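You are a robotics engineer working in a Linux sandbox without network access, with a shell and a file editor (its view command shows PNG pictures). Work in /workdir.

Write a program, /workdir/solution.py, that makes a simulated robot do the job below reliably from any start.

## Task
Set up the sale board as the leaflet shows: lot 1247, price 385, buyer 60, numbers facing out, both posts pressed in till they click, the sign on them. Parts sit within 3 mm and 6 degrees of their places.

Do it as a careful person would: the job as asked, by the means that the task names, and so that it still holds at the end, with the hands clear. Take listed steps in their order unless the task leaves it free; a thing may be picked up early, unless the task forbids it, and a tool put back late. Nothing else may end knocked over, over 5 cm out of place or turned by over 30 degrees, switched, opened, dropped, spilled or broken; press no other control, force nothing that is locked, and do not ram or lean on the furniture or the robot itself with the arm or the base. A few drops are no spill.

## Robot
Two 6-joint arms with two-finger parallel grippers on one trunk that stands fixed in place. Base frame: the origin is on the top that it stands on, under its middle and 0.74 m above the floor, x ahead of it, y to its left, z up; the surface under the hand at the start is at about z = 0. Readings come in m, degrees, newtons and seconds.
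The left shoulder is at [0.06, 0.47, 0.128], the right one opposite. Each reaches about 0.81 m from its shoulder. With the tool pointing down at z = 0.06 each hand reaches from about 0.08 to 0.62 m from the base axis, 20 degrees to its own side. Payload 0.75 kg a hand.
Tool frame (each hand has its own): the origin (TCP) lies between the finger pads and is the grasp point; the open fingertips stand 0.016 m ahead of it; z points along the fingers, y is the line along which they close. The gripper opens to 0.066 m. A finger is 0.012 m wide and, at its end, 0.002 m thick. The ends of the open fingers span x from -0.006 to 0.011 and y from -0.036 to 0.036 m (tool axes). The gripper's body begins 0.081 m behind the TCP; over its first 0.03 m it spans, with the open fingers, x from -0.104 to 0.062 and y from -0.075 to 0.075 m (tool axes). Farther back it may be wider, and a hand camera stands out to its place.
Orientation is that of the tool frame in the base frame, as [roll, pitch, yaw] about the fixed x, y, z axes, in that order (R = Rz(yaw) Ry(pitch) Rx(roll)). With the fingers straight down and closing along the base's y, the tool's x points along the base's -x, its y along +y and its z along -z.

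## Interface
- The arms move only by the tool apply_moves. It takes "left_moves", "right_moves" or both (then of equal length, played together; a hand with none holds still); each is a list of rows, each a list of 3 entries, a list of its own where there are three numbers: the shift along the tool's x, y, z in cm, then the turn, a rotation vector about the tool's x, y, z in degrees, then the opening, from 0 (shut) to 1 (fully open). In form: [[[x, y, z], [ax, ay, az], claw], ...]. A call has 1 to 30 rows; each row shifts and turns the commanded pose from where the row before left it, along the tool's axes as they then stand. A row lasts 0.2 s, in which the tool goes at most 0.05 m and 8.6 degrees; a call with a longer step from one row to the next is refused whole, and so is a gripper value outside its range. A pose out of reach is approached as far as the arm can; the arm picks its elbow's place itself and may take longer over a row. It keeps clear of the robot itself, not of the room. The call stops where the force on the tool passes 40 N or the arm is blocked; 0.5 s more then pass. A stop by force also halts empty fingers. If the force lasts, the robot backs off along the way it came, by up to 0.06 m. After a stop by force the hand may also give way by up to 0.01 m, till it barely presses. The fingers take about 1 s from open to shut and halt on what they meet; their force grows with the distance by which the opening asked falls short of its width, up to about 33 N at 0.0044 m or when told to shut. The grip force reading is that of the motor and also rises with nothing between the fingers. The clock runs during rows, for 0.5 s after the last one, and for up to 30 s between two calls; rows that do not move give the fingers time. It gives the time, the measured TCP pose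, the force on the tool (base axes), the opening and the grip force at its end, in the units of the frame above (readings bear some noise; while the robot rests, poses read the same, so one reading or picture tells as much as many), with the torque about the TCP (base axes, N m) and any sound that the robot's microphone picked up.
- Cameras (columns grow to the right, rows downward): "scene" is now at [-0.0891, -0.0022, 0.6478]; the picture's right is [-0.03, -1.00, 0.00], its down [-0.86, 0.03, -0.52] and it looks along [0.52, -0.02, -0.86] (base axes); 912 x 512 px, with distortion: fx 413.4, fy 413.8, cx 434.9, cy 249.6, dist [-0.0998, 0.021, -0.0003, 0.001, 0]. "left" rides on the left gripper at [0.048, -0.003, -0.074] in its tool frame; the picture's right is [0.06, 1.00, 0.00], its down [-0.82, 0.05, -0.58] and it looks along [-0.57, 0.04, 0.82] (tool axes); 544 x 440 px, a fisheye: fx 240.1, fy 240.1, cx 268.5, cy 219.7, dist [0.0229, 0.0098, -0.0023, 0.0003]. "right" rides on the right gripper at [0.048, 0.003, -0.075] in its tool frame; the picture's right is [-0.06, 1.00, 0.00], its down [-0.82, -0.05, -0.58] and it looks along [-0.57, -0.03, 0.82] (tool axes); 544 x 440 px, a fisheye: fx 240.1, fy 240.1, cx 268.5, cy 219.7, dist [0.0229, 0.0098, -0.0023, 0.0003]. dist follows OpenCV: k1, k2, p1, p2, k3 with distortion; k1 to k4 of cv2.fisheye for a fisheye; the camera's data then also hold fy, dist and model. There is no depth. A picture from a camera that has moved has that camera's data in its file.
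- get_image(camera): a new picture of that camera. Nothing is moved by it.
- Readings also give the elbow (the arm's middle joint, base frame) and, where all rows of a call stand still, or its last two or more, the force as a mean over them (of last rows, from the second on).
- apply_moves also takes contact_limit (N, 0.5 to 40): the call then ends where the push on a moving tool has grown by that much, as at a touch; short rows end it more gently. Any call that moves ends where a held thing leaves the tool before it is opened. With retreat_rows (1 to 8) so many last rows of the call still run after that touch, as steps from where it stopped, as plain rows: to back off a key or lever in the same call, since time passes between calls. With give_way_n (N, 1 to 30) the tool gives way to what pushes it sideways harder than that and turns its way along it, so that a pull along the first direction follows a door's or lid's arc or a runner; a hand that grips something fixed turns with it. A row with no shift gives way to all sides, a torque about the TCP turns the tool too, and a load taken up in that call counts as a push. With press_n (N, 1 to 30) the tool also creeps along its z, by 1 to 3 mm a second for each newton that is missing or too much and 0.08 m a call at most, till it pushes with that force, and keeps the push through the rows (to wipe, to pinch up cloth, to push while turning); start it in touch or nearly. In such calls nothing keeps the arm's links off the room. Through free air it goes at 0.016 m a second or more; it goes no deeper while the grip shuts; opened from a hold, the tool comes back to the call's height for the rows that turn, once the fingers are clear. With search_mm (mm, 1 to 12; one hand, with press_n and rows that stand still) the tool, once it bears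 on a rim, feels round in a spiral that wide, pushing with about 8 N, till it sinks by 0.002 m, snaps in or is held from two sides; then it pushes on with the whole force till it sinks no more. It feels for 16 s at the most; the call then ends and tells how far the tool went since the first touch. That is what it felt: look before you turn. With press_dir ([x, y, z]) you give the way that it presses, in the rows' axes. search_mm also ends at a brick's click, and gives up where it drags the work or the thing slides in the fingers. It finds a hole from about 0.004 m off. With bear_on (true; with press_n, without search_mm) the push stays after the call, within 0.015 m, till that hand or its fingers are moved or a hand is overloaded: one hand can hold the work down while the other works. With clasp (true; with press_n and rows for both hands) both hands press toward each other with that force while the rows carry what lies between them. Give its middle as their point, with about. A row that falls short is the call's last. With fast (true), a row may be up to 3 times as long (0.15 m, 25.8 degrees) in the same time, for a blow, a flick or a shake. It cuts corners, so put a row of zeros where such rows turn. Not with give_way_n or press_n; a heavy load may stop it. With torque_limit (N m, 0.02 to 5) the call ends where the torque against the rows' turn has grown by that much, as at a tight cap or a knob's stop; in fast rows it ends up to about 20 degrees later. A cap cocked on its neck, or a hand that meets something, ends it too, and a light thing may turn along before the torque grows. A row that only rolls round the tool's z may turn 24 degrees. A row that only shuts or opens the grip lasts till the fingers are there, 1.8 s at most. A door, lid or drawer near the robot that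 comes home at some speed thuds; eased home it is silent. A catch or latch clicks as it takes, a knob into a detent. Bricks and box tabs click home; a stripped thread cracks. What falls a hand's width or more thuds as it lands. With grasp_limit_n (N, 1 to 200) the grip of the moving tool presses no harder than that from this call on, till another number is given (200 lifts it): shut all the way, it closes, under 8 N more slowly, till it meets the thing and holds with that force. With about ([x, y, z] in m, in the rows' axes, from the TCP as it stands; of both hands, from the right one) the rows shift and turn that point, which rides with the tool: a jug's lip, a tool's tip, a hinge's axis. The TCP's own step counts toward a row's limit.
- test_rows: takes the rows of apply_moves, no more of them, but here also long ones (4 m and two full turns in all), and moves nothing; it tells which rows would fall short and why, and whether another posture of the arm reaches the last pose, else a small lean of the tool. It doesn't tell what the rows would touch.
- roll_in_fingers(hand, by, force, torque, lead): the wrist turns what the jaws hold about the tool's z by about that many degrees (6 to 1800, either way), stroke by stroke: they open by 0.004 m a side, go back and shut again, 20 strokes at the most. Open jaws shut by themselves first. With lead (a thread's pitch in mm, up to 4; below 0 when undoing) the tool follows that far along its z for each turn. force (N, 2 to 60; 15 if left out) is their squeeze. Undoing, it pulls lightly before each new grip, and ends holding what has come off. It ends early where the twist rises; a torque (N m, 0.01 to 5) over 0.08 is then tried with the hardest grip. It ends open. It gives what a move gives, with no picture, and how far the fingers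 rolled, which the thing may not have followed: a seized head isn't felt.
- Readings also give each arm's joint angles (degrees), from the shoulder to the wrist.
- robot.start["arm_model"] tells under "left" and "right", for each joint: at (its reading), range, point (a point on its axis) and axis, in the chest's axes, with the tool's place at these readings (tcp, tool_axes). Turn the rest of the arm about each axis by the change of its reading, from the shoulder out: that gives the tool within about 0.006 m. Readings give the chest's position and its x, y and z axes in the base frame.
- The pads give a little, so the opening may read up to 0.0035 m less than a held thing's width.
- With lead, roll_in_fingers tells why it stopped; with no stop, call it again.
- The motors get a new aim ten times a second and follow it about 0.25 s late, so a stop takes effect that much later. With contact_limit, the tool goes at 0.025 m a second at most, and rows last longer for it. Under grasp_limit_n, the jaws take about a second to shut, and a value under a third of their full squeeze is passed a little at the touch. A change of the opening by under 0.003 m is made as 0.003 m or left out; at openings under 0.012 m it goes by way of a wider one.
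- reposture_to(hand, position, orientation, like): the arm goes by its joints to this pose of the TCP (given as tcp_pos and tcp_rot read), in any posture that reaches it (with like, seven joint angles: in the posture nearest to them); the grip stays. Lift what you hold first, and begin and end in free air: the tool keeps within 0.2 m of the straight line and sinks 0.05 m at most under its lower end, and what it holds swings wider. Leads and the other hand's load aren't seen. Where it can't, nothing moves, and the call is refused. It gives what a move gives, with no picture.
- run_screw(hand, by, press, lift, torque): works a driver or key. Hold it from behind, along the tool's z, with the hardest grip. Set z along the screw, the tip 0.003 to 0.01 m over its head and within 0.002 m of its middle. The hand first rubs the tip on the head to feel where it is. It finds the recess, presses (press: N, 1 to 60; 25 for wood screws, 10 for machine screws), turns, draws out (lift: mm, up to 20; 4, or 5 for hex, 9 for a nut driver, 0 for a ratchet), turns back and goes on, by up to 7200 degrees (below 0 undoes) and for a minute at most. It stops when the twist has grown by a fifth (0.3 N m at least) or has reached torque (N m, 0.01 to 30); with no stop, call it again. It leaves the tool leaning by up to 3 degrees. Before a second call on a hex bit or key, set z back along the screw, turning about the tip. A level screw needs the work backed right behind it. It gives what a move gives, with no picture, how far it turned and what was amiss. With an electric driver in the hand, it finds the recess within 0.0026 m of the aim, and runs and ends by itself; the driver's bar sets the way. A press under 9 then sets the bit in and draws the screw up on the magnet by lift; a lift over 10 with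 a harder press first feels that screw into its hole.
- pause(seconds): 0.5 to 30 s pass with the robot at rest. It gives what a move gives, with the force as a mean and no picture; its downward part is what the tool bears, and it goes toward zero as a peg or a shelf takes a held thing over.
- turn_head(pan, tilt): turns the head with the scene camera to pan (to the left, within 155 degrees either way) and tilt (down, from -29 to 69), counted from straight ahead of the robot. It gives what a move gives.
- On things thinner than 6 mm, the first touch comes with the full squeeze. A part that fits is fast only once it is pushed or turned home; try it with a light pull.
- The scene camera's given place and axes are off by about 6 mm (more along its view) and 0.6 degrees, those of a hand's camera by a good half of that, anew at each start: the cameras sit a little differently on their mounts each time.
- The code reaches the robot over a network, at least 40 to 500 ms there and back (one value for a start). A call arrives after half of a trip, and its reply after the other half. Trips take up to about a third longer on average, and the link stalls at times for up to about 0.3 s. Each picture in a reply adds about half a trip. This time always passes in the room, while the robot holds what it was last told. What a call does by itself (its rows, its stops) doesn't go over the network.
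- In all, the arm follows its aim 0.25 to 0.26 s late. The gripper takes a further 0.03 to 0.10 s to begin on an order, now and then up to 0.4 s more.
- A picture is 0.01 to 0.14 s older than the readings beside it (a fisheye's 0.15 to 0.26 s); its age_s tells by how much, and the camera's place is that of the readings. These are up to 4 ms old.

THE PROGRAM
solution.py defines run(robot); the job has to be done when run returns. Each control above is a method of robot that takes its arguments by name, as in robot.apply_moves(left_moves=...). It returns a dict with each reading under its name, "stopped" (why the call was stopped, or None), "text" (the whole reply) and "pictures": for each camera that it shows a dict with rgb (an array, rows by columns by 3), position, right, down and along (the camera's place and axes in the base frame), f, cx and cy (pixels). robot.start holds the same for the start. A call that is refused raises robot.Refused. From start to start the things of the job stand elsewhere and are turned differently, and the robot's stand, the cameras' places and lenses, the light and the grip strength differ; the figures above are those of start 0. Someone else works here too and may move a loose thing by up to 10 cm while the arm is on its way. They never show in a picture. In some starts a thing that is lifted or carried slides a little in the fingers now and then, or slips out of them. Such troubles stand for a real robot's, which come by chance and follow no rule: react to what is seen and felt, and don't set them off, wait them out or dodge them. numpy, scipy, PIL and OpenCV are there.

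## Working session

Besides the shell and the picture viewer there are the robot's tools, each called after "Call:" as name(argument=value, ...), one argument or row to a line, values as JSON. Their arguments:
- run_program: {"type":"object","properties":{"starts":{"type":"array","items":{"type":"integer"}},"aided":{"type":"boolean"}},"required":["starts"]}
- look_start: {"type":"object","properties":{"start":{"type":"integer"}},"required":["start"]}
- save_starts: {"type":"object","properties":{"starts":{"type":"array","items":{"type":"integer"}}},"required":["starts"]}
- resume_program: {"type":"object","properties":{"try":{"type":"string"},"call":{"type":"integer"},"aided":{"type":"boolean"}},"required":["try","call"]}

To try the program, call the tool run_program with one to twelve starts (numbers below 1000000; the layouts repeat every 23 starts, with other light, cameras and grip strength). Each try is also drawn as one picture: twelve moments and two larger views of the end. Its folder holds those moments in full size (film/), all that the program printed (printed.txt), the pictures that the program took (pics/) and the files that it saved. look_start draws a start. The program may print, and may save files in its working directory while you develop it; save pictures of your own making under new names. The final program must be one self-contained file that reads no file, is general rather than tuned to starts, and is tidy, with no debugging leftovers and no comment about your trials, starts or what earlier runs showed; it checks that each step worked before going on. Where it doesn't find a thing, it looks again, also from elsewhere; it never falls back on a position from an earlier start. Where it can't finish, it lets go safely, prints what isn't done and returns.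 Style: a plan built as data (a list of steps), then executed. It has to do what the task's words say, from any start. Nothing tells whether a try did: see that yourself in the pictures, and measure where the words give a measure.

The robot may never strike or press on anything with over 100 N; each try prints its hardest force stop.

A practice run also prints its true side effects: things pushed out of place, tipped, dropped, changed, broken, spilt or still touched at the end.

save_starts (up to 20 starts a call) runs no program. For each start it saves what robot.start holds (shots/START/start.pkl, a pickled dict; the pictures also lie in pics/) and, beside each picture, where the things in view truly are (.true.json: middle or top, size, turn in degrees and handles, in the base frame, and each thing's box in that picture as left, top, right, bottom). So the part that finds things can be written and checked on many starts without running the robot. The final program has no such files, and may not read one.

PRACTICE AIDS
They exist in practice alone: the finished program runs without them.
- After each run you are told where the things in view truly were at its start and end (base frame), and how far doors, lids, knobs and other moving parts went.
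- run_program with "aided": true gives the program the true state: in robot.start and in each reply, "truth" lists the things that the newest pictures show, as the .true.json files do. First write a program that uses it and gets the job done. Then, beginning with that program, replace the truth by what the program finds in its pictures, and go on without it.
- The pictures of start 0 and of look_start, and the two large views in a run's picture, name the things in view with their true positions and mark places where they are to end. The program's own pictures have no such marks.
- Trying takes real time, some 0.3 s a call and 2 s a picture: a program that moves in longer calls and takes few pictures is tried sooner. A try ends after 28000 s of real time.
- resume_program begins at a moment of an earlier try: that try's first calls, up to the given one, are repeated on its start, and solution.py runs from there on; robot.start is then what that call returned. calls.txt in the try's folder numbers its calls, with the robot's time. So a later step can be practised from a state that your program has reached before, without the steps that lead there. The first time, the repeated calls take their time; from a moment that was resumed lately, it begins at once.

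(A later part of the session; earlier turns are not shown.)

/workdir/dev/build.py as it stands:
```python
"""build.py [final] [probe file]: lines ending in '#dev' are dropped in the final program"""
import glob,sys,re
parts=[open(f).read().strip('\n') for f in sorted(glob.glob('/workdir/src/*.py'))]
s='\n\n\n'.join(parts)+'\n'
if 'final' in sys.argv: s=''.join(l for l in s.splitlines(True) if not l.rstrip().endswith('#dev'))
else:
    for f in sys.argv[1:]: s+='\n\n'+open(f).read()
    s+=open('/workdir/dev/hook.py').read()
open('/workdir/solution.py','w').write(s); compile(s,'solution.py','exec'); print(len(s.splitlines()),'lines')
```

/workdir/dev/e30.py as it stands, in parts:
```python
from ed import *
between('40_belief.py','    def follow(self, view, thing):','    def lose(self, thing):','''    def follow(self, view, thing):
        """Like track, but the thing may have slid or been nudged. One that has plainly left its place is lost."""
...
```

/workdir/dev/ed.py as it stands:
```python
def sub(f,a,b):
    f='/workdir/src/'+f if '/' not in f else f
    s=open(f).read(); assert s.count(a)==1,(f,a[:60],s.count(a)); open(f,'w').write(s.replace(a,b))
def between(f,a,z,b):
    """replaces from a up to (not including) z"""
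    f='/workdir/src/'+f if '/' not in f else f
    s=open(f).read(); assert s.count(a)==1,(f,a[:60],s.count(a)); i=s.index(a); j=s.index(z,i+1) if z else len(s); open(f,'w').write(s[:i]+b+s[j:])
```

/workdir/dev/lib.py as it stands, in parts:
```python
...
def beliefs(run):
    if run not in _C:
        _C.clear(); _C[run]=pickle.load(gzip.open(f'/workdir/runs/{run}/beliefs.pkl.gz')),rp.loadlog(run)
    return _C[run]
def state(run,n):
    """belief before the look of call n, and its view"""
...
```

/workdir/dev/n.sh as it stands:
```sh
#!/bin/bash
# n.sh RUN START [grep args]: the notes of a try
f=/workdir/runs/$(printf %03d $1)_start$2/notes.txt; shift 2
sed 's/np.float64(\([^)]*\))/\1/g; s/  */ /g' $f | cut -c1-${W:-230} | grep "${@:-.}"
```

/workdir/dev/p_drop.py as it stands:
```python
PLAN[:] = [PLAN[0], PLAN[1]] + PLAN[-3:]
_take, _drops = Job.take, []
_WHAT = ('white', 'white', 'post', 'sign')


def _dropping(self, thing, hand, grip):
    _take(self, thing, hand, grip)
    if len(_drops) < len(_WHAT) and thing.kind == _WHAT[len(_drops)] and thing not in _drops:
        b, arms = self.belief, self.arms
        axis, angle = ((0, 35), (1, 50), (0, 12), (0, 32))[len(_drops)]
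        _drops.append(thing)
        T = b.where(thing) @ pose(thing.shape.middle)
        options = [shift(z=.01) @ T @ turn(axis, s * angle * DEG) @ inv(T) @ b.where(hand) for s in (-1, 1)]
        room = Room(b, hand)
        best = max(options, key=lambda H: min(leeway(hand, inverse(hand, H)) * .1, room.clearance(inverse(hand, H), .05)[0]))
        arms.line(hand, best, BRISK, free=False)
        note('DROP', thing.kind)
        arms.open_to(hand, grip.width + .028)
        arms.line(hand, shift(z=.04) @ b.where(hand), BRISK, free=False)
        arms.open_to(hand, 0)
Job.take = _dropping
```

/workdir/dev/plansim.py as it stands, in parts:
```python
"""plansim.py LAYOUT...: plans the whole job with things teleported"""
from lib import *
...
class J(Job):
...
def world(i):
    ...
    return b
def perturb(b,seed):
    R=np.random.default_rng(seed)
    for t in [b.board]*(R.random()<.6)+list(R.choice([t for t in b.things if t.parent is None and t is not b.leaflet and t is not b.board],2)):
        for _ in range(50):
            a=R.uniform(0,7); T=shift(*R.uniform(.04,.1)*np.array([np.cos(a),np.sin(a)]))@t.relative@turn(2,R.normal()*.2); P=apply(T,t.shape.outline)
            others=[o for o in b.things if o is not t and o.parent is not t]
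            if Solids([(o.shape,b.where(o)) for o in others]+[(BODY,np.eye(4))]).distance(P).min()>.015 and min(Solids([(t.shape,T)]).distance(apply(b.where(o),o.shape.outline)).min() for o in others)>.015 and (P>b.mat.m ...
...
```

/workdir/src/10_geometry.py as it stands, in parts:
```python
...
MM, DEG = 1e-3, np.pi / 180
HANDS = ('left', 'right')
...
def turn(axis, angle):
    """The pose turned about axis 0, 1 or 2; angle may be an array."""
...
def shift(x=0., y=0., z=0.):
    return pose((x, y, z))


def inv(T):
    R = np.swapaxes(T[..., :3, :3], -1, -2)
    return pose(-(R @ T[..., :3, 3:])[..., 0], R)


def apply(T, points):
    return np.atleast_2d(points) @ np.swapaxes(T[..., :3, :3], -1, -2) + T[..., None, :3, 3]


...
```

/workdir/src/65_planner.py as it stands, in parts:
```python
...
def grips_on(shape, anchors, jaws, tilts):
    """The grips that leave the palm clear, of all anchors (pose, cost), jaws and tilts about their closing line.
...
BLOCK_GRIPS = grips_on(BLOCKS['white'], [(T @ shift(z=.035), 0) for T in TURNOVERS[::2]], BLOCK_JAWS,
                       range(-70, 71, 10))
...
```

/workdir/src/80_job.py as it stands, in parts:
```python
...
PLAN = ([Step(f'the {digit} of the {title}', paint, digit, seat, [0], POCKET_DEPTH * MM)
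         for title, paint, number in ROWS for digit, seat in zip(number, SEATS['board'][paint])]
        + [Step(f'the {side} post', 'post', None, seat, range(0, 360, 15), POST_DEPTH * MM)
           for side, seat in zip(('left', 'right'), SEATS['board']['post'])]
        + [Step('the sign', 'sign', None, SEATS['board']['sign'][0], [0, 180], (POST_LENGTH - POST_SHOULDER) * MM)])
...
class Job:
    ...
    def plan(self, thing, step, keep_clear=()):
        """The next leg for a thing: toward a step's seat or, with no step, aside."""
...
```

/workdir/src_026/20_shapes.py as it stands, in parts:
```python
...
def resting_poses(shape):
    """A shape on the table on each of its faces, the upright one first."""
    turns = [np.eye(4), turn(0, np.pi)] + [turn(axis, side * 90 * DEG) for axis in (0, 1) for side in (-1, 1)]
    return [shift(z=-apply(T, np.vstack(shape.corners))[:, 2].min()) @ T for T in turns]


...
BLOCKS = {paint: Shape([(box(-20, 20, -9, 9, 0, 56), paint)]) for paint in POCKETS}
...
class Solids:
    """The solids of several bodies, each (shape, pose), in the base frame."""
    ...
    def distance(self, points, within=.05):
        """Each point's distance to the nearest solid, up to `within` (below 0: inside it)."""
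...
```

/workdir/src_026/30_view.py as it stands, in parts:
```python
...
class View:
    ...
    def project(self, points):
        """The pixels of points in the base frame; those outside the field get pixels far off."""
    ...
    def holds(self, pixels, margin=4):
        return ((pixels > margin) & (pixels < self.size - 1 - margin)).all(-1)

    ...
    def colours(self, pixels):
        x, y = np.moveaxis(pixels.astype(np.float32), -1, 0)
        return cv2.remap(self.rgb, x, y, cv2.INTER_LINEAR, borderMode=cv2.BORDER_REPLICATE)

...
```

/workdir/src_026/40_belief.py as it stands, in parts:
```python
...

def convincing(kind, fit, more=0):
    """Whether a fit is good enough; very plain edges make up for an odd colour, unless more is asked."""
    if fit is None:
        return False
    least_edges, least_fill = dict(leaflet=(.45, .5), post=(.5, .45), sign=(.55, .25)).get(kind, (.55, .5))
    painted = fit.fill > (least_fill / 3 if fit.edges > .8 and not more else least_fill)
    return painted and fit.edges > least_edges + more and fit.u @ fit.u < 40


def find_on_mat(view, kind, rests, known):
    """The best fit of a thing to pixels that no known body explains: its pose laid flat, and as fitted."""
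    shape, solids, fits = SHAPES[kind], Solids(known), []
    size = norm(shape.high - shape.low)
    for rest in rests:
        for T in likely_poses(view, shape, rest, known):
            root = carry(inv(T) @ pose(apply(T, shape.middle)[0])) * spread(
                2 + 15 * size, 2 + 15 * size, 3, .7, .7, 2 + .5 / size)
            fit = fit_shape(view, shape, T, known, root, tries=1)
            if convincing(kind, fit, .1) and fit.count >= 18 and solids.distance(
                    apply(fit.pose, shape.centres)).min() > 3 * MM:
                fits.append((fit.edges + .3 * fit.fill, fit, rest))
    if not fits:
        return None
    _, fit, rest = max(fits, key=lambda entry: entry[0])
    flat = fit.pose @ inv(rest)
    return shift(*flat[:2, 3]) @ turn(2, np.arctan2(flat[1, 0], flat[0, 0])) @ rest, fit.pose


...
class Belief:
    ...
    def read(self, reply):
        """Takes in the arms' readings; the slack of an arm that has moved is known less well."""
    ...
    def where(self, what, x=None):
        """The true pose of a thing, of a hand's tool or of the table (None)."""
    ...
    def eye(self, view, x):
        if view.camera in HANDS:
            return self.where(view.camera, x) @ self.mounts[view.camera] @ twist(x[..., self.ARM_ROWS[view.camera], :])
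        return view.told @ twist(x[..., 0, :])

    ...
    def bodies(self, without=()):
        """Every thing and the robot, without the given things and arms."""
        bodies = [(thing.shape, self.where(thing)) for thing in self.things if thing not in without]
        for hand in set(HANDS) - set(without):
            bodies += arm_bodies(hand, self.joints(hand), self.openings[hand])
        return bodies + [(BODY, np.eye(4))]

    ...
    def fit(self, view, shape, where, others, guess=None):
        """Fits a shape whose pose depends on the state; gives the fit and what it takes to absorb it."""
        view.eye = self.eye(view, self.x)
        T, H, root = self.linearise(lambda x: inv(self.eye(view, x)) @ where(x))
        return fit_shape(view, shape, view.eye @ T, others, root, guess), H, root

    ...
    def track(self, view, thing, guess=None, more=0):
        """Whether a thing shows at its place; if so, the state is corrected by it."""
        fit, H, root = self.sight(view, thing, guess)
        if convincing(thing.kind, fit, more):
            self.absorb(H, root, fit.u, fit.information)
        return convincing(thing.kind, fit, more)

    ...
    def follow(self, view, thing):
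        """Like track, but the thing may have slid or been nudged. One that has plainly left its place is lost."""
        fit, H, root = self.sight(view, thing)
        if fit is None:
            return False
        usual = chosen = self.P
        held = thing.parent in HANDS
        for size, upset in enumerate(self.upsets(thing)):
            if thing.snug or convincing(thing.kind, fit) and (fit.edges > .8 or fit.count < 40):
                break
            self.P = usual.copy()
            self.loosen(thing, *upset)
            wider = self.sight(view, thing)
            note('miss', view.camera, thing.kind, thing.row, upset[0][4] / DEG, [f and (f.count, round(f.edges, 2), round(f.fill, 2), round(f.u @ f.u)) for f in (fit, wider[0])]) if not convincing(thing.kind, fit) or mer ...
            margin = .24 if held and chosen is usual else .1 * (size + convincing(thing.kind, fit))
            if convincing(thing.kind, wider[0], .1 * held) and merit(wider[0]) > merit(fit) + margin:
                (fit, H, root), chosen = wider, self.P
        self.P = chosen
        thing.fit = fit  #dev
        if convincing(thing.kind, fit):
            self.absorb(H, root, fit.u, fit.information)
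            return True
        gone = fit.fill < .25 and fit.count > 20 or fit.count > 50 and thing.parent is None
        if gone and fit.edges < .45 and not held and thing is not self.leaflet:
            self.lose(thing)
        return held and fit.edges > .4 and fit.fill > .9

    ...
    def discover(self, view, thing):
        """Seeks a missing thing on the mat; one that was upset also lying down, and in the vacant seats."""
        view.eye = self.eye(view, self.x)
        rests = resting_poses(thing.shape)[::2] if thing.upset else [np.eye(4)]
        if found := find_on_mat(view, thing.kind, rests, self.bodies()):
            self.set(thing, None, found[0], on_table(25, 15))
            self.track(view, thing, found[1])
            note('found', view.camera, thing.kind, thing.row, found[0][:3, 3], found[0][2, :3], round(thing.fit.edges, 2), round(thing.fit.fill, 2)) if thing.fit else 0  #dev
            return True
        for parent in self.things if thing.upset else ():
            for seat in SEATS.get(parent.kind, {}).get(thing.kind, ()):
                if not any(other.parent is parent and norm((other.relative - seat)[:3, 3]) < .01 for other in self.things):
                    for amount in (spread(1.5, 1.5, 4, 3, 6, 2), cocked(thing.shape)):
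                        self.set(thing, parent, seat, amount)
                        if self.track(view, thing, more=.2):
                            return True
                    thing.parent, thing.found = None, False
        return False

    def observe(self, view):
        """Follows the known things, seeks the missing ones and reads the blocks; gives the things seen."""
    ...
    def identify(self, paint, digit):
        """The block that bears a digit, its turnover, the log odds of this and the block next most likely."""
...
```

```bash
cd /workdir/dev; cat > e32.py <<'EOF'
from ed import *
between('40_belief.py','def convincing(','def find_on_mat','''def convincing(kind, fit, more=0):
    """Whether a fit is good enough; very plain edges make up for an odd colour, unless more is asked."""
    if fit is None or fit.count < 10 + 80 * more:
        return False
    least_edges, least_fill = dict(leaflet=(.45, .5), post=(.5, .45), sign=(.55, .25)).get(kind, (.55, .5))
    painted = fit.fill > (least_fill / 3 if fit.edges > .8 and not more else least_fill)
    return painted and fit.edges > least_edges + more and fit.u @ fit.u < 40


''')
sub('40_belief.py',"""            if convincing(kind, fit, .1) and fit.count >= 18 and solids.distance(
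                    apply(fit.pose, shape.centres)).min() > 3 * MM:""","""            if convincing(kind, fit, .1) and solids.distance(apply(fit.pose, shape.centres)).min() > 3 * MM:""")
sub('40_belief.py',"self.track(view, thing, more=.2)","self.track(view, thing, more=.3)")
sub('40_belief.py',"return held and fit.edges > .4 and fit.fill > .9","return held and fit.edges > (.4 if fit.fill > .9 else .7)")
EOF
python e32.py; sed -n 40,80p plansim.py; cat > t_ly.py <<'EOF'
"""t_ly.py [more]: how often a fallen block can be stood up"""
import sys; sys.argv,args=sys.argv[:1],sys.argv[1:]
src=open('plansim.py').read(); exec(src[:src.index('def perturb')])
if 'more' in args:
    BLOCK_GRIPS+=grips_on(BLOCKS['white'],[(shift(z=.028)@turn(0,s*90*DEG),1) for s in (-1,1)],[(90,90,56,56,1)],range(-50,51,10))
def one(k):
    R=np.random.default_rng(k); b=world(k%23); j=J(b)
    step=PLAN[R.integers(9)]; t=b.identify(step.kind,step.digit)[0]
    if t is None: return None
    S=Solids(b.bodies([t,*HANDS])); T0=t.relative
    for _ in range(99):
        T=T0@shift(0,R.choice([-1,1])*R.uniform(.03,.045))@turn(2,R.normal()*.3)@resting_poses(t.shape)[R.choice([2,3])]@shift(z=-.028)
        if S.distance(apply(T,t.shape.outline)).min()>.002: break
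    else: return None
    t.relative=T; t0=time.time(); leg=j.plan(t,step); aside=leg or j.plan(t,None)
    return k,np.round(T[:2,3],2),leg and round(leg.cost),aside and round(aside.cost),round(time.time()-t0)
with mp.Pool(2) as p: R=[r for r in p.map(one,range(60),chunksize=1) if r]
print(len(R),'plan',sum(r[2] is not None for r in R),'aside',sum(r[3] is not None for r in R),'t',np.mean([r[4] for r in R]))
print([(r[0],tuple(r[1].tolist())) for r in R if r[3] is None])
EOF
export OMP_NUM_THREADS=1; python t_ly.py; python t_ly.py more
```

```text
            a=R.uniform(0,7); T=shift(*R.uniform(.04,.1)*np.array([np.cos(a),np.sin(a)]))@t.relative@turn(2,R.normal()*.2); P=apply(T,t.shape.outline)
            others=[o for o in b.things if o is not t and o.parent is not t]
            if Solids([(o.shape,b.where(o)) for o in others]+[(BODY,np.eye(4))]).distance(P).min()>.015 and min(Solids([(t.shape,T)]).distance(apply(b.where(o),o.shape.outline)).min() for o in others)>.015 and (P>b.mat.min(0))[:,:2].all() and (P<b.mat.max(0))[:,:2].all(): t.relative=T; break
def one(i):
    b=world(i%23)
    if i>=23: perturb(b,i)
    if not b.stock[3].known: b.set(b.stock[3],None,shift(.3,-.4),on_table(1,1))
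    j=J(b); t0=time.time(); out=[]
    miss=[t.kind for t in b.stock if not t.known]
    for step in PLAN:
        j.log=[]
        for n in range(9):
            try:
                if j.done(step): break
                j.advance(step)
            except Trouble as e: j.log.append('T:'+str(e)[-18:]); 
            if j.log and j.log[-1].endswith('hunt'): break
        out.append(','.join(j.log))
        if len(sys.argv)==2 and len(j.log)>2: print(*[n for n in NOTES if n[0]=='plan'],sep='\n')
        NOTES.clear()
    return '%2d %3.0fs %s %s'%(i,time.time()-t0,' | '.join(out),miss or '')
if __name__=='__main__':
    with mp.Pool(2) as p:
        for r in p.imap(one,[int(a) for a in sys.argv[1:]] or range(23)): print(r,flush=True)
60 plan 40 aside 43 t 3.65
[(0, (0.23, -0.46)), (1, (0.26, 0.28)), (5, (0.16, 0.33)), (6, (0.28, 0.15)), (8, (0.31, 0.26)), (11, (0.31, -0.29)), (12, (0.2, -0.54)), (18, (0.06, 0.08)), (20, (0.08, 0.12)), (21, (0.06, -0.34)), (22, (0.19, 0.35)), (23, (0.06, 0.05)), (47, (0.15, 0.17)), (49, (0.15, 0.08)), (51, (0.22, 0.48)), (54, (0.27, -0.15)), (55, (0.18, 0.31))]
60 plan 42 aside 46 t 5.4
[(0, (0.23, -0.46)), (1, (0.26, 0.28)), (5, (0.16, 0.33)), (6, (0.28, 0.15)), (8, (0.31, 0.26)), (11, (0.31, -0.29)), (12, (0.2, -0.54)), (18, (0.06, 0.08)), (20, (0.08, 0.12)), (21, (0.06, -0.34)), (23, (0.06, 0.05)), (49, (0.15, 0.08)), (51, (0.22, 0.48)), (54, (0.27, -0.15))]
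```

```bash
cd /workdir/dev; sed -e "s/^PLAN\[:\] = .*/PLAN[:] = PLAN[-3:]/" -e "s/^_WHAT = .*/_WHAT = ('sign',)/" -e "s/axis, angle = .*/axis, angle = 0, 58/" -e "s/shift(z=.01) @ T/shift(z=.035) @ T/" -e "s/grip.width + .028/grip.width + .04/" p_drop.py > p_drop2.py; cd ..; python dev/build.py dev/p_drop2.py
```

```text
2082 lines
```

Call:
run_program(
  starts=[0,6,7,8],
  aided=true,
)

```text
start 0: the program ran to its end; ended at 259 s after 137 calls; force stops 0; side effects: none; picture: runs/028_start0/film.png
truly, at the start (base frame, m): stepped board middle [0.318, -0.094, 0.066], turned -90.0 degrees; figure three block middle [0.132, -0.076, 0.028], turned 142.0 degrees; figure one block middle [0.024, 0.105, 0.028], turned -144.0 degrees; figure zero block middle [0.242, 0.221, 0.028], turned 148.0 degrees; figure seven block middle [0.555, 0.131, 0.028], turned -82.0 degrees; figure five block middle [0.134, 0.121, 0.028], turned 92.0 degrees; figure four block middle [0.503, -0.132, 0.028], turned 8.0 degrees; figure six block middle [0.222, -0.466, 0.028], turned 2.0 degrees; figure eight block middle [0.173, -0.315, 0.028], turned 134.0 degrees; figure two block middle [0.355, -0.308, 0.028], turned 17.0 degrees; red sign middle [0.365, 0.381, 0.025], turned 151.0 degrees; brass post middle [0.443, -0.434, 0.052], turned -106.0 degrees; brass post middle [0.427, -0.487, 0.052], turned -106.0 degrees; post holder middle [0.435, -0.46, 0.012], turned -106.0 degrees; outer cheek middle [0.362, 0.653, 0.015], turned -90.0 degrees; leaflet middle [0.605, -0.39, 0.133], turned -86.0 degrees
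truly, at the end (base frame, m): stepped board middle [0.318, -0.094, 0.066], turned -90.0 degrees; figure three block middle [0.132, -0.076, 0.028], turned 142.0 degrees; figure one block middle [0.024, 0.105, 0.028], turned -144.0 degrees; figure zero block middle [0.242, 0.221, 0.028], turned 148.0 degrees; figure seven block middle [0.555, 0.131, 0.028], turned -82.0 degrees; figure five block middle [0.134, 0.121, 0.028], turned 92.0 degrees; figure four block middle [0.503, -0.132, 0.028], turned 8.0 degrees; figure six block middle [0.222, -0.466, 0.028], turned 2.0 degrees; figure eight block middle [0.173, -0.315, 0.028], turned 134.0 degrees; figure two block middle [0.355, -0.308, 0.028], turned 17.0 degrees; red sign middle [0.402, -0.092, 0.173], turned 91.0 degrees; brass post middle [0.401, 0.027, 0.121], turned 120.0 degrees; brass post middle [0.403, -0.213, 0.121], turned 0.0 degrees; dome nut middle [0.135, 0.585, 0.011], turned -56.0 degrees; middle cheek middle [0.265, 0.659, 0.014], turned -90.0 degrees; post holder middle [0.435, -0.461, 0.012], turned -106.0 degrees
At the sign: the sign has slipped from the fingers.
The sale board is set up.
calls 138 pictures 42 t 258.5 cpu 27

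start 6: the program ran to its end; ended at 261 s after 130 calls; force stops 0; side effects: board n9 tipped; board n9 was pushed out of place; picture: runs/028_start6/film.png
truly, at the start (base frame, m): stepped board middle [0.281, -0.036, 0.066], turned 31.0 degrees; figure three block middle [0.3, 0.207, 0.028], turned 179.0 degrees; figure one block middle [0.126, 0.204, 0.028], turned 38.0 degrees; figure zero block middle [0.215, 0.239, 0.028], turned 103.0 degrees; figure seven block middle [0.545, 0.13, 0.028], turned 41.0 degrees; figure five block middle [0.16, 0.36, 0.028], turned -53.0 degrees; figure four block middle [0.203, -0.253, 0.028], turned 1.0 degrees; figure six block middle [0.335, -0.26, 0.028], turned -42.0 degrees; figure eight block middle [0.274, -0.274, 0.028], turned -109.0 degrees; figure two block middle [0.413, -0.247, 0.028], turned -104.0 degrees; red sign middle [0.373, 0.284, 0.025], turned 100.0 degrees; brass post middle [0.318, -0.348, 0.052], turned -94.0 degrees; brass post middle [0.314, -0.404, 0.052], turned -94.0 degrees; post holder middle [0.316, -0.376, 0.012], turned -94.0 degrees; figure nine block middle [0.305, 0.273, 0.028], turned -87.0 degrees; outer cheek middle [0.362, 0.703, 0.015], turned -90.0 degrees
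truly, at the end (base frame, m): stepped board middle [0.281, -0.036, 0.066], turned 31.0 degrees; figure three block middle [0.233, 0.385, 0.009], turned -153.0 degrees; figure one block middle [0.126, 0.204, 0.028], turned 38.0 degrees; figure zero block middle [0.215, 0.239, 0.028], turned 103.0 degrees; figure seven block middle [0.545, 0.13, 0.028], turned 41.0 degrees; figure five block middle [0.16, 0.36, 0.028], turned -53.0 degrees; figure four block middle [0.203, -0.253, 0.028], turned 1.0 degrees; figure six block middle [0.335, -0.26, 0.028], turned -42.0 degrees; figure eight block middle [0.274, -0.274, 0.028], turned -109.0 degrees; figure two block middle [0.413, -0.247, 0.028], turned -104.0 degrees; red sign middle [0.237, 0.036, 0.173], turned -149.0 degrees; brass post middle [0.135, -0.027, 0.121], turned -14.0 degrees; brass post middle [0.34, 0.098, 0.121], turned 152.0 degrees; figure nine block middle [0.305, 0.371, 0.009], turned -129.0 degrees; post holder middle [0.315, -0.376, 0.012], turned -93.0 degrees; dome nut middle [0.135, 0.635, 0.011], turned -56.0 degrees
At the sign: the sign has slipped from the fingers.
The sale board is set up.
calls 131 pictures 40 t 260.5 cpu 30

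start 7: the program ran to its end; ended at 309 s after 154 calls; force stops 0; side effects: none; picture: runs/028_start7/film.png
truly, at the start (base frame, m): stepped board middle [0.296, -0.059, 0.066], turned -90.0 degrees; figure three block middle [0.371, 0.334, 0.028], turned -42.0 degrees; figure one block middle [0.141, 0.26, 0.028], turned 124.0 degrees; figure zero block middle [0.272, 0.18, 0.028], turned -73.0 degrees; figure seven block middle [0.484, -0.08, 0.028], turned 142.0 degrees; figure five block middle [0.254, 0.381, 0.028], turned 144.0 degrees; figure four block middle [0.156, -0.097, 0.028], turned 74.0 degrees; figure six block middle [0.167, -0.302, 0.028], turned 19.0 degrees; figure eight block middle [0.278, -0.255, 0.028], turned 60.0 degrees; figure two block middle [0.31, -0.484, 0.028], turned -115.0 degrees; red sign middle [0.523, 0.232, 0.025], turned -66.0 degrees; brass post middle [0.377, -0.383, 0.052], turned -88.0 degrees; brass post middle [0.379, -0.439, 0.052], turned -88.0 degrees; post holder middle [0.378, -0.411, 0.012], turned -88.0 degrees; leaflet middle [0.577, -0.384, 0.133], turned -91.0 degrees; figure nine block middle [0.305, 0.273, 0.028], turned -87.0 degrees
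truly, at the end (base frame, m): stepped board middle [0.296, -0.058, 0.066], turned -90.0 degrees; figure three block middle [0.371, 0.334, 0.028], turned -42.0 degrees; figure one block middle [0.141, 0.26, 0.028], turned 124.0 degrees; figure zero block middle [0.272, 0.18, 0.028], turned -73.0 degrees; figure seven block middle [0.484, -0.08, 0.028], turned 142.0 degrees; figure five block middle [0.254, 0.381, 0.028], turned 144.0 degrees; figure four block middle [0.156, -0.097, 0.028], turned 74.0 degrees; figure six block middle [0.167, -0.302, 0.028], turned 19.0 degrees; figure eight block middle [0.278, -0.255, 0.028], turned 60.0 degrees; figure two block middle [0.31, -0.484, 0.028], turned -115.0 degrees; red sign middle [0.379, -0.058, 0.173], turned -90.0 degrees; brass post middle [0.379, 0.062, 0.121], turned 139.0 degrees; brass post middle [0.381, -0.178, 0.121], turned 0.0 degrees; post holder middle [0.377, -0.411, 0.012], turned -89.0 degrees; figure nine block middle [0.305, 0.273, 0.028], turned -87.0 degrees; plate rest middle [0.315, 0.705, 0.006], turned -90.0 degrees
At the sign: the sign has slipped from the fingers.
The sale board is set up.
calls 155 pictures 48 t 308.0 cpu 29

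start 8: the program ran to its end; ended at 1091 s after 745 calls; force stops 0; side effects: none; picture: runs/028_start8/film.png
truly, at the start (base frame, m): stepped board middle [0.263, 0.064, 0.066], turned -90.0 degrees; figure three block middle [0.122, -0.017, 0.028], turned 130.0 degrees; figure one block middle [0.1, 0.191, 0.028], turned 37.0 degrees; figure zero block middle [0.327, 0.314, 0.028], turned -174.0 degrees; figure seven block middle [0.203, 0.351, 0.028], turned 179.0 degrees; figure five block middle [0.309, 0.259, 0.028], turned 53.0 degrees; figure four block middle [0.251, -0.147, 0.028], turned 113.0 degrees; figure six block middle [0.342, -0.135, 0.028], turned -143.0 degrees; figure eight block middle [0.129, -0.27, 0.028], turned 144.0 degrees; figure two block middle [0.197, -0.13, 0.028], turned 15.0 degrees; red sign middle [0.447, 0.404, 0.025], turned -4.0 degrees; brass post middle [0.206, -0.308, 0.052], turned -90.0 degrees; brass post middle [0.206, -0.364, 0.052], turned -90.0 degrees; post holder middle [0.206, -0.336, 0.012], turned -90.0 degrees; figure nine block middle [0.255, 0.323, 0.028], turned -87.0 degrees; leaflet middle [0.556, -0.297, 0.133], turned -92.0 degrees
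truly, at the end (base frame, m): stepped board middle [0.263, 0.064, 0.066], turned -90.0 degrees; figure three block middle [0.122, -0.017, 0.028], turned 130.0 degrees; figure one block middle [0.1, 0.191, 0.028], turned 37.0 degrees; figure zero block middle [0.327, 0.314, 0.028], turned -174.0 degrees; figure seven block middle [0.203, 0.351, 0.028], turned 179.0 degrees; figure five block middle [0.309, 0.259, 0.028], turned 53.0 degrees; figure four block middle [0.251, -0.147, 0.028], turned 113.0 degrees; figure six block middle [0.342, -0.135, 0.028], turned -143.0 degrees; figure eight block middle [0.129, -0.27, 0.028], turned 144.0 degrees; figure two block middle [0.197, -0.13, 0.028], turned 15.0 degrees; red sign middle [0.284, -0.281, 0.025], turned -32.0 degrees; brass post middle [0.347, 0.184, 0.121], turned 15.0 degrees; brass post middle [0.347, -0.056, 0.121], turned -70.0 degrees; figure nine block middle [0.255, 0.323, 0.028], turned -87.0 degrees; post holder middle [0.206, -0.336, 0.012], turned -90.0 degrees; dome nut middle [0.085, 0.685, 0.011], turned -56.0 degrees
At the sign: the sign has slipped from the fingers.
At the sign: the sign does not find its seat.
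At the sign: the sign does not find its seat.
At the sign: the sign does not find its seat.
At the sign: the sign does not find its seat.
At the sign: the sign does not find its seat.
At the sign: the sign does not find its seat.
At the sign: the sign does not find its seat.
Not done: the sign.
calls 746 pictures 257 t 1091.3 cpu 150
```

```bash
cd /workdir/dev; for s in 0 6 7 8; do echo "== $s"; W=150 ./n.sh 28 $s -v "home\|touched\|entered" | sed -n '/DROP sign/,$p' | head -16; done
```

```text
== 0
[93 t=169.9] DROP sign
[96 t=174.6] lost sign 11
[96 t=174.6] TROUBLE the sign has slipped from the fingers 
[98 t=175.9] found left sign 11 [0.38 0.4 0.01] [ 0. -1. 0.] 1.0 0.69
[100 t=180.9] ===== the sign
[106 t=190.6] shut sign 49.3 for 50.0
[113 t=210.0] miss right board 9 0.15 [(97, 0.65, 0.99, 1), (97, 0.91, 0.97, 1)]
[116 t=213.7] shut sign 17.6 for 18.0
[123 t=232.9] ===== the sign
[123 t=232.9] plan 0.9 [(0, 'r', 96, 0.0), (1, 'r', 96, 0.9)]
[132 t=249.1] lowered to -0.5 3 [ 4. 1. 13.]
[135 t=251.9] put sign [ 0. -0. 0.03 -0.07 -0. 0.03] (70, 0.91)
== 6
[95 t=197.0] DROP sign
[98 t=201.8] lost sign 11
[98 t=201.8] TROUBLE the sign has slipped from the fingers 
[100 t=203.2] miss left yellow 22 0.15 [(49, 0.0, 0.0, 0), (49, 0.0, 0.0, 0)]
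[100 t=203.2] lost yellow 22
[100 t=203.2] found left sign 11 [0.38 0.3 0. ] [0. 0. 1.] 1.0 0.56
[103 t=215.1] miss scene yellow 19 0.15 [(30, 0.0, 0.0, 0), (30, 0.0, 0.0, 0)]
[103 t=215.1] lost yellow 19
[103 t=215.1] found scene yellow 19 [0.28 0.39 0.01] [ 0. -1. 0.] 0.89 1.0
[103 t=215.1] found scene yellow 22 [0.25 0.36 0.01] [ 0. -1. 0.] 0.82 1.0
[103 t=215.1] ===== the sign
[103 t=215.1] plan 0.3 [(0, 'l', 45, 0.0), (1, 'l', 45, 0.3)]
[108 t=226.2] shut sign 17.7 for 18.0
[109 t=227.9] plan 0.3 [(0, 'l', 96, 0.0), (1, 'l', 96, 0.3)]
[125 t=251.8] lowered to 0.3 3 [ 5. -14. 6.]
[128 t=254.8] put sign [ 0.22 0.03 0.32 -0.76 -0.05 -0.01] (93, 1.0)
== 7
[102 t=200.5] DROP sign
[105 t=205.8] lost sign 11
[105 t=205.8] TROUBLE the sign has slipped from the fingers 
[107 t=207.2] found left sign 11 [0.52 0.2 0.01] [ 0. -1. 0.] 1.0 0.73
[109 t=213.4] miss scene sign 11 0.15 [(118, 0.34, 0.63, 1), (114, 1.0, 0.77, 2)]
[109 t=213.4] ===== the sign
[114 t=225.9] shut sign 49.3 for 50.0
[120 t=246.0] miss left sign 11 0.3 [(78, 0.04, 0.61, 0), (74, 0.07, 0.79, 1)]
[120 t=246.0] miss left sign 11 14.999999999999998 [(78, 0.04, 0.61, 0), (80, 0.97, 0.8, 0)]
[122 t=250.7] miss right sign 11 0.3 [(84, 0.63, 1.0, 2), (84, 1.0, 1.0, 1)]
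[131 t=262.4] shut sign 17.7 for 18.0
[138 t=280.9] ===== the sign
[138 t=280.9] plan 0.6 [(0, 'r', 96, 0.0), (2, 'r', 96, 0.6)]
[149 t=299.6] lowered to 0.1 3 [8. 9. 2.]
[152 t=302.8] put sign [-0.19 0. 0.23 -0.75 0.03 0.03] (86, 1.0)
== 8
[111 t=225.2] DROP sign
[114 t=229.7] lost sign 11
[114 t=229.7] TROUBLE the sign has slipped from the fingers 
[116 t=231.3] found left sign 11 [0.45 0.51 0.01] [ 0. -1. 0.] 1.0 0.73
[118 t=236.5] ===== the sign
[123 t=244.6] shut sign 49.4 for 50.0
[133 t=267.1] shut sign 17.8 for 18.0
[141 t=287.2] ===== the sign
[141 t=287.2] plan 10.2 [(0, 'r', 96, 0.0), (312, 'r', 96, 0.6), (312, 'r', 48, 1.1), (1, 'r', 48, 1.6)]
[143 t=293.5] miss right holder 12 0.15 [(84, 0.75, 0.97, 1), (84, 0.98, 0.93, 1)]
[146 t=296.4] lowered to 0.2 1.5 [0. 1. 8.]
[149 t=299.1] put sign [ 0.61 -0.1 -0.01 0. 0. -0.23] (88, 1.0)
[151 t=304.1] ===== the sign
[151 t=304.1] plan 2.5 [(0, 'r', 48, 1.0), (1, 'r', 48, 1.5)]
[156 t=314.1] shut sign 17.8 for 18.0
[157 t=315.7] plan 1.5 [(0, 'r', 96, 1.0), (1, 'r', 96, 1.5)]
```

View /workdir/runs/028_start8/film.png

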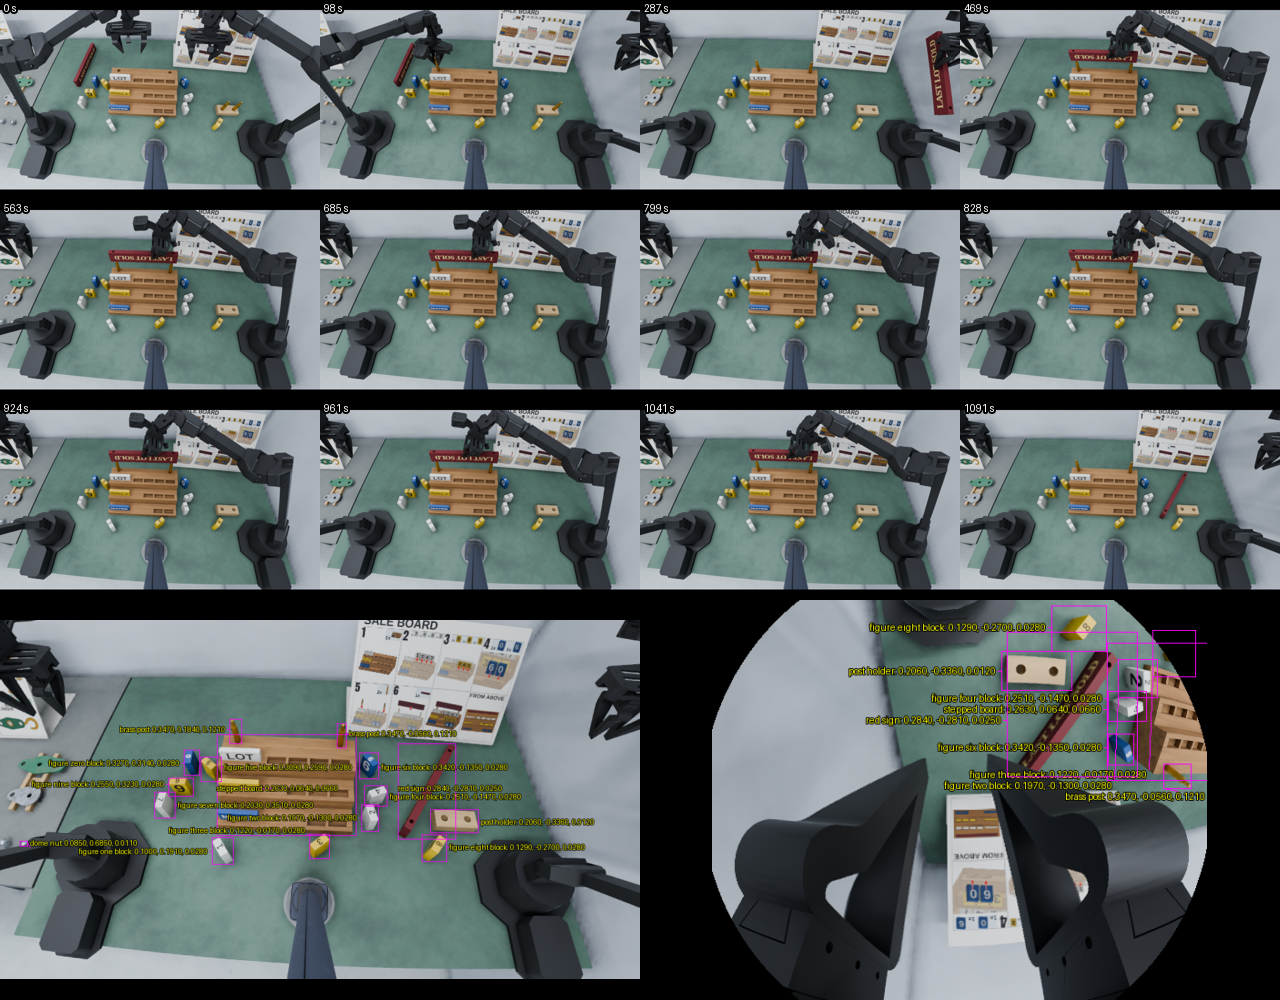

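```bash
cd /workdir; cat src/35_digits.py; sed -n 1,112p src/30_view.py | grep -n "def \|class "; cd dev; cat > t_sg.py <<'EOF'
from lib import *
ims=[]
for run,n in (('028_start8',116),('028_start8',120),('028_start8',122),('028_start7',107),('028_start7',111),('028_start7',113),('028_start0',98),('028_start0',103),('028_start0',105)):
    B,L=beliefs(run); n=min(k for k in B if k>=n); b,v=state(run,n); b.observe(v); v.eye=b.eye(v,b.x); t=b.stock[2]
    x,z=np.meshgrid(np.linspace(-140,140,420),np.linspace(50,0,75)); T=b.where(t); side=np.sign(apply(inv(T),v.eye[:3,3])[0,1])
    P=apply(T,np.stack([-side*x,0*x+9*side,z],-1).reshape(-1,3)*MM); px=v.project(P)
    im=(v.colours(px)*v.holds(px)[:,None]).reshape(75,420,3)[:,:,::-1].clip(0,255).astype(np.uint8).copy(); cv2.putText(im,f'{run[-1]} {n} {v.camera}',(0,10),0,.4,(0,255,0)); ims.append(im)
cv2.imwrite('v.png',np.vstack([np.hstack(ims[k:k+3]) for k in (0,3,6)]))
EOF
OMP_NUM_THREADS=1 python t_sg.py && echo ok
```

```text
# ---------------------------------------------------------------- reading the blocks

# The printed digits as bitmaps of 22 rows by 16 columns.
FONT = {'0': '07e01ff03ff83ffc7c3c7c3e781e781e781ef81ef81ef81e781e781e781e781e783e7c3c3ffc1ff80ff003c0',
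        '1': '03c007e01fe03fe07be073e043e003e003e003e003e003e003e003e003e003e003e003e07fff7fff7fff0000',
        '2': '07e01ff83ffc3e3e7c1e781e001e001e003c007c00f801f003e007c00f801e003c007c007ffe7ffe7ffe0000',
        '3': '0fe01ff83ffc7c7c783e701e001e003c003c03f803f003f8007c003e001e001ef01ef81e7c3e7ffc3ff80fe0',
        '4': '007800fc00fc01fc03fc03bc073c0e3c0e3c1c3c183c383c703c703cf87effffffff007c003c003c003c0018',
        '5': '3ff87ffc7ff8780078007800780078007ff07ff87ffc783e003e001e001e001e001e703e7c7c7ff83ff00fe0',
        '6': '07f01ff81ffc3ffe7c3e7c0078007800fbf8fffcfffefc3ef81ef81ff81f781f7c1e7c3e3ffe1ffc0ff803e0',
        '7': '3ff87ffe7ffe3ffe003c003c0078007800f001e001e003c003c007c0078007800f800f000f000f000f000600',
        '8': '0fe01ff83ffc7c3e783e781e781e7c3e3e7c1ff81ff83ffc7c3e781ef81ef81ff81f781e7c3e3ffc1ff807e0',
        '9': '07e01ff83ffc7c7c783e781ef81ef81e781e781e7c3e3ffe3ffe0f9e001e001e001e783c7c7c3ff81ff00fc0'}
GLYPHS = {digit: np.pad(np.unpackbits(np.frombuffer(bytes.fromhex(bits), np.uint8)).reshape(22, 16), 4).astype(float)
          for digit, bits in FONT.items()}
DIGITS = dict(white='1247', yellow='3589', blue='06')
# The four ways in which a block fills the same space, and its two printed faces, each with the size of a bitmap's cell.
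TURNOVERS = np.array([np.eye(4), turn(2, np.pi)] + [shift(z=56 * MM) @ turn(axis, np.pi) for axis in (0, 1)])
PRINTS = ((shift(0, -.2 * MM, 56 * MM), .61 * MM), (shift(0, -9 * MM, 34.7 * MM) @ turn(0, 90 * DEG), 1.5 * MM))


def read_print(view, paint, T, face, cell, others):
    """How finely a face of the block at T is resolved, and for each digit its log odds against a blank face."""
    origin, P = view.eye[:3, 3], T @ face
    rows, columns = np.indices((30, 24))
    local = apply(face, np.c_[columns.ravel() - 11.5, 14.5 - rows.ravel(), np.zeros(rows.size)] * cell)
    spots, axes = apply(T, local), view.project(apply(P, np.array([[0, 0, 0], [cell, 0, 0], [0, -cell, 0]])))
    if unit(origin - P[:3, 3]) @ P[:3, 2] < .15 or not view.holds(axes).all():
        return 0, 0
    pixels, pitch = view.project(spots), (axes[1:] - axes[0]).T
    haze = np.linalg.inv(pitch.T @ pitch) * 1.2 ** 2 + .4 ** 2 * np.eye(2)
    blur = np.sqrt(np.diag(haze))
    border = abs(face[:3, :2]) @ (1.3 * blur * cell + .5 * MM) - abs(face[:3, 2])
    usable = (abs(local - BLOCKS[paint].middle) < (BLOCKS[paint].high - BLOCKS[paint].middle - border)).all(1)
    usable &= view.holds(pixels)
    hidden = others.cast(origin, unit(spots - origin))[0] < norm(spots - origin) - 2 * MM
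    usable &= cv2.dilate(hidden.reshape(30, 24).astype(np.uint8), np.ones((5, 5))).ravel() == 0
    if usable.mean() < .3 or view.hues[(list(PAINTS).index(paint), *view.cells(pixels[usable]))].mean() < .15:
        return 0, 0

    red = view.colours(pixels[None, usable])[0, :, 0]
    ink = red / (.6 * np.percentile(red, 95) + 60) if paint == 'blue' else -red / np.percentile(red, 85)
    shading = np.linalg.qr(np.c_[np.ones(rows.size), rows.ravel(), columns.ravel()][usable])[0]
    ink = ink - shading @ (shading.T @ ink)
    offsets = np.moveaxis(np.indices((17, 17))[::-1] - 8, 0, -1)
    slides = np.array(list(itertools.product(*np.outer(.5 * blur + .8 * MM / cell, [-1, -.5, 0, .5, 1]))))
    kernels = [np.exp(-.5 * ((offsets - s) @ np.linalg.inv(haze) * (offsets - s)).sum(-1)) for s in slides]
    glyphs = np.dstack([GLYPHS[digit] for digit in DIGITS[paint]])
    models = np.array([cv2.filter2D(glyphs, -1, k / k.sum(), borderType=0).reshape(rows.size, -1)[usable].T
                       for k in kernels])
    models -= models @ shading @ shading.T
    gains = np.clip(models @ ink / ((models ** 2).sum(-1) + 1e-9), .35, 1.1)
    misfits = ((ink - gains[..., None] * models) ** 2).mean(-1).min(0)
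    detail = usable.sum() / (2 * np.pi * np.sqrt(np.linalg.det(haze)) + 12)
    return detail, detail / 2 * np.log((ink.var() + .04 ** 2) / (misfits + .04 ** 2))
19:def tint_change(one, other):
28:class View:
31:    def __init__(self, camera, picture, balances, mat=None):
47:    def project(self, points):
60:    def rays(self, pixels):
65:    def on_level(self, rays, height):
69:    def over_mat(self, points):
72:    def holds(self, pixels, margin=4):
75:    def cells(self, pixels):
80:    def colours(self, pixels):
84:    def slope(self, blur):
92:    def cover(self, corners):
102:def anneal(score, first, jitter, rounds):
111:def edge_marks(view, shape, T, others):Traceback (most recent call last):
  File "/workdir/dev/t_sg.py", line 7, in <module>
    im=(v.colours(px)*v.holds(px)[:,None]).reshape(75,420,3)[:,:,::-1].clip(0,255).astype(np.uint8).copy(); cv2.putText(im,f'{run[-1]} {n} {v.camera}',(0,10),0,.4,(0,255,0)); ims.append(im)
        ~~~~~~~~~~~~~^~~~~~~~~~~~~~~~~~~~
numpy._core._exceptions._ArrayMemoryError: Unable to allocate 11.1 GiB for an array with shape (31500, 31500, 3) and data type float32
```

```bash
cd /workdir/dev; sed -i 's/v.colours(px)\*/v.colours(px[None])[0]*/' t_sg.py; OMP_NUM_THREADS=1 python t_sg.py && echo ok; sed -n 1,110p ../src/30_view.py
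```

```text
ok
# ---------------------------------------------------------------- pictures

# Where a pixel may show each paint, by the logarithms of red and of blue over green, and by its green.
HUES = dict(mat=lambda r, b, g: (r < -.13) & (b < .03) & (g > 30),
            wood=lambda r, b, g: (b < -.2) & (r > .03 - .25 * b),
            white=lambda r, b, g: (abs(r + .03) < .11) & (abs(b + .055) < .125) & (g > 70),
            yellow=lambda r, b, g: (b < -.24) & (r > -.08) & (r < .07 - .22 * b),
            blue=lambda r, b, g: (r < -.15) & (b > .08),
            red=lambda r, b, g: (r > .3) & (b > -.25),
            brass=lambda r, b, g: (r > -.1) & (b < -.42),
            pine=lambda r, b, g: (r > 0) & (r < .34) & (b < -.15) & (b > -.8),
            robot=lambda r, b, g: (g < 70) & (abs(r) < .3) & (abs(b) < .3))
RANDOM = np.random.default_rng(0)

Marks = namedtuple('Marks', 'points pixels normals tints shades doubts shares')
Fit = namedtuple('Fit', 'pose u information count edges fill')


def tint_change(one, other):
    """The least change of tint between two paints, or none if it is too slight to tell."""
    changes = (unit(np.linspace(*one, 20))[:, None] - unit(np.linspace(*other, 20))).reshape(-1, 3)
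    return changes[norm(changes).argmin()] * (norm(changes).min() > .04)


TINT_CHANGES = np.array([[tint_change(one, other) for other in PALETTE] for one in PALETTE])


class View:
    """A picture with its lens, its colours balanced on the green mat. `eye` is its camera's pose."""

    def __init__(self, camera, picture, balances, mat=None):
        self.camera, self.fisheye, self.k = camera, picture['model'] == 'fisheye', np.array(picture['dist'], float)
        self.focal, self.centre = np.array([picture['f'], picture['fy']]), np.array([picture['cx'], picture['cy']])
        axes = Rotation.from_matrix(np.c_[picture['right'], picture['down'], picture['along']])
        self.eye = self.told = pose(picture['position'], axes.as_matrix())
        rgb = cv2.GaussianBlur(picture['rgb'].astype(np.float32), (0, 0), .7) + 1
        r, g, b = rgb.transpose(2, 0, 1)
        green = (g * g > 1.25 * r * b) & (g > 1.05 * r) & (g > b) & (g > 40)
        if green.mean() > (.2 if camera in balances else .02):
            balances[camera] = (PALETTE[MAT, 0] / np.median(rgb[green], 0)).astype(np.float32)
        self.rgb = rgb * balances.get(camera, 1)
        r, g, b = self.rgb.transpose(2, 0, 1)
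        r, b = np.log(r / g), np.log(b / g)
        self.hues = np.array([HUES[paint](r, b, g) for paint in PAINTS])
        self.size, self.slopes, self.mat = np.array(g.shape[::-1]), {}, mat

    def project(self, points):
        """The pixels of points in the base frame; those outside the field get pixels far off."""
        p, k = (points - self.eye[:3, 3]) @ self.eye[:3, :3], self.k
        inside = p[..., 2:] > (.47 if self.fisheye else .4) * norm(p)[..., None]
        xy = p[..., :2] / np.where(inside, p[..., 2:], 1)
        r2 = (xy * xy).sum(-1, keepdims=True) + 1e-18
        if self.fisheye:
            angle = np.arctan(np.sqrt(r2))
            xy = xy * angle * np.polyval([*k[::-1], 1], angle * angle) / np.sqrt(r2)
        else:
            xy = xy * (np.polyval([k[4], k[1], k[0], 1], r2) + 2 * (xy @ k[[3, 2]])[..., None]) + r2 * k[[3, 2]]
        return np.where(inside, xy * self.focal + self.centre, -1e4)

    def rays(self, pixels):
        matrix = np.array([[self.focal[0], 0, self.centre[0]], [0, self.focal[1], self.centre[1]], [0, 0, 1]])
        xy = (cv2.fisheye if self.fisheye else cv2).undistortPoints(pixels[:, None].astype(float), matrix, self.k)
        return unit(np.c_[xy[:, 0], np.ones(len(xy))]) @ self.eye[:3, :3].T

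    def on_level(self, rays, height):
        """Where rays meet the level at that height."""
        return self.eye[:3, 3] + rays * (height - self.eye[2, 3]) / np.minimum(rays[..., 2:], -1e-3)

    def over_mat(self, points):
        return ((points > self.mat.min(0)) & (points < self.mat.max(0)))[..., :2].all(-1)

    def holds(self, pixels, margin=4):
        return ((pixels > margin) & (pixels < self.size - 1 - margin)).all(-1)

    def cells(self, pixels):
        """The rows and columns of pixels, for indexing."""
        nearest = np.clip(np.round(pixels), 0, self.size - 1).astype(int)
        return nearest[..., 1], nearest[..., 0]

    def colours(self, pixels):
        x, y = np.moveaxis(pixels.astype(np.float32), -1, 0)
        return cv2.remap(self.rgb, x, y, cv2.INTER_LINEAR, borderMode=cv2.BORDER_REPLICATE)

    def slope(self, blur):
        """The slopes, along the columns and the rows, of the blurred picture's tint and of its shade."""
        if blur not in self.slopes:
            soft = cv2.GaussianBlur(self.rgb, (0, 0), blur)
            soft = np.dstack([unit(soft), np.log(norm(soft) + 20)])
            self.slopes[blur] = np.stack([cv2.Sobel(soft, -1, 1, 0), cv2.Sobel(soft, -1, 0, 1)], 2) * (blur / 3.2)
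        return self.slopes[blur]

    def cover(self, corners):
        """The pixels that a convex solid covers."""
        chords = corners[:, None, None] + np.linspace(0, .5, 7)[:, None] * (corners - corners[:, None])[:, :, None]
        pixels = self.project(chords.reshape(-1, 3))
        pixels, mask = pixels[pixels[:, 0] > -1e3], np.zeros(self.size[::-1], np.uint8)
        if len(pixels) > 2:
            cv2.fillConvexPoly(mask, cv2.convexHull(np.round(pixels).astype(np.int32)), 1)
        return cv2.dilate(mask, np.ones((5, 5), np.uint8)) > 0


def anneal(score, first, jitter, rounds):
    """Hill climbing by a swarm, in steps that halve from round to round; gives the swarm, the best first."""
    swarm = first
    for n in range(rounds):
        best = swarm[np.argsort(-score(swarm, n))[:len(first) // 25]]
        swarm = np.vstack([best, *(best + RANDOM.normal(size=(12,) + best.shape) * jitter / 2 ** n)])
    return swarm[np.argsort(-score(swarm, rounds))]
```

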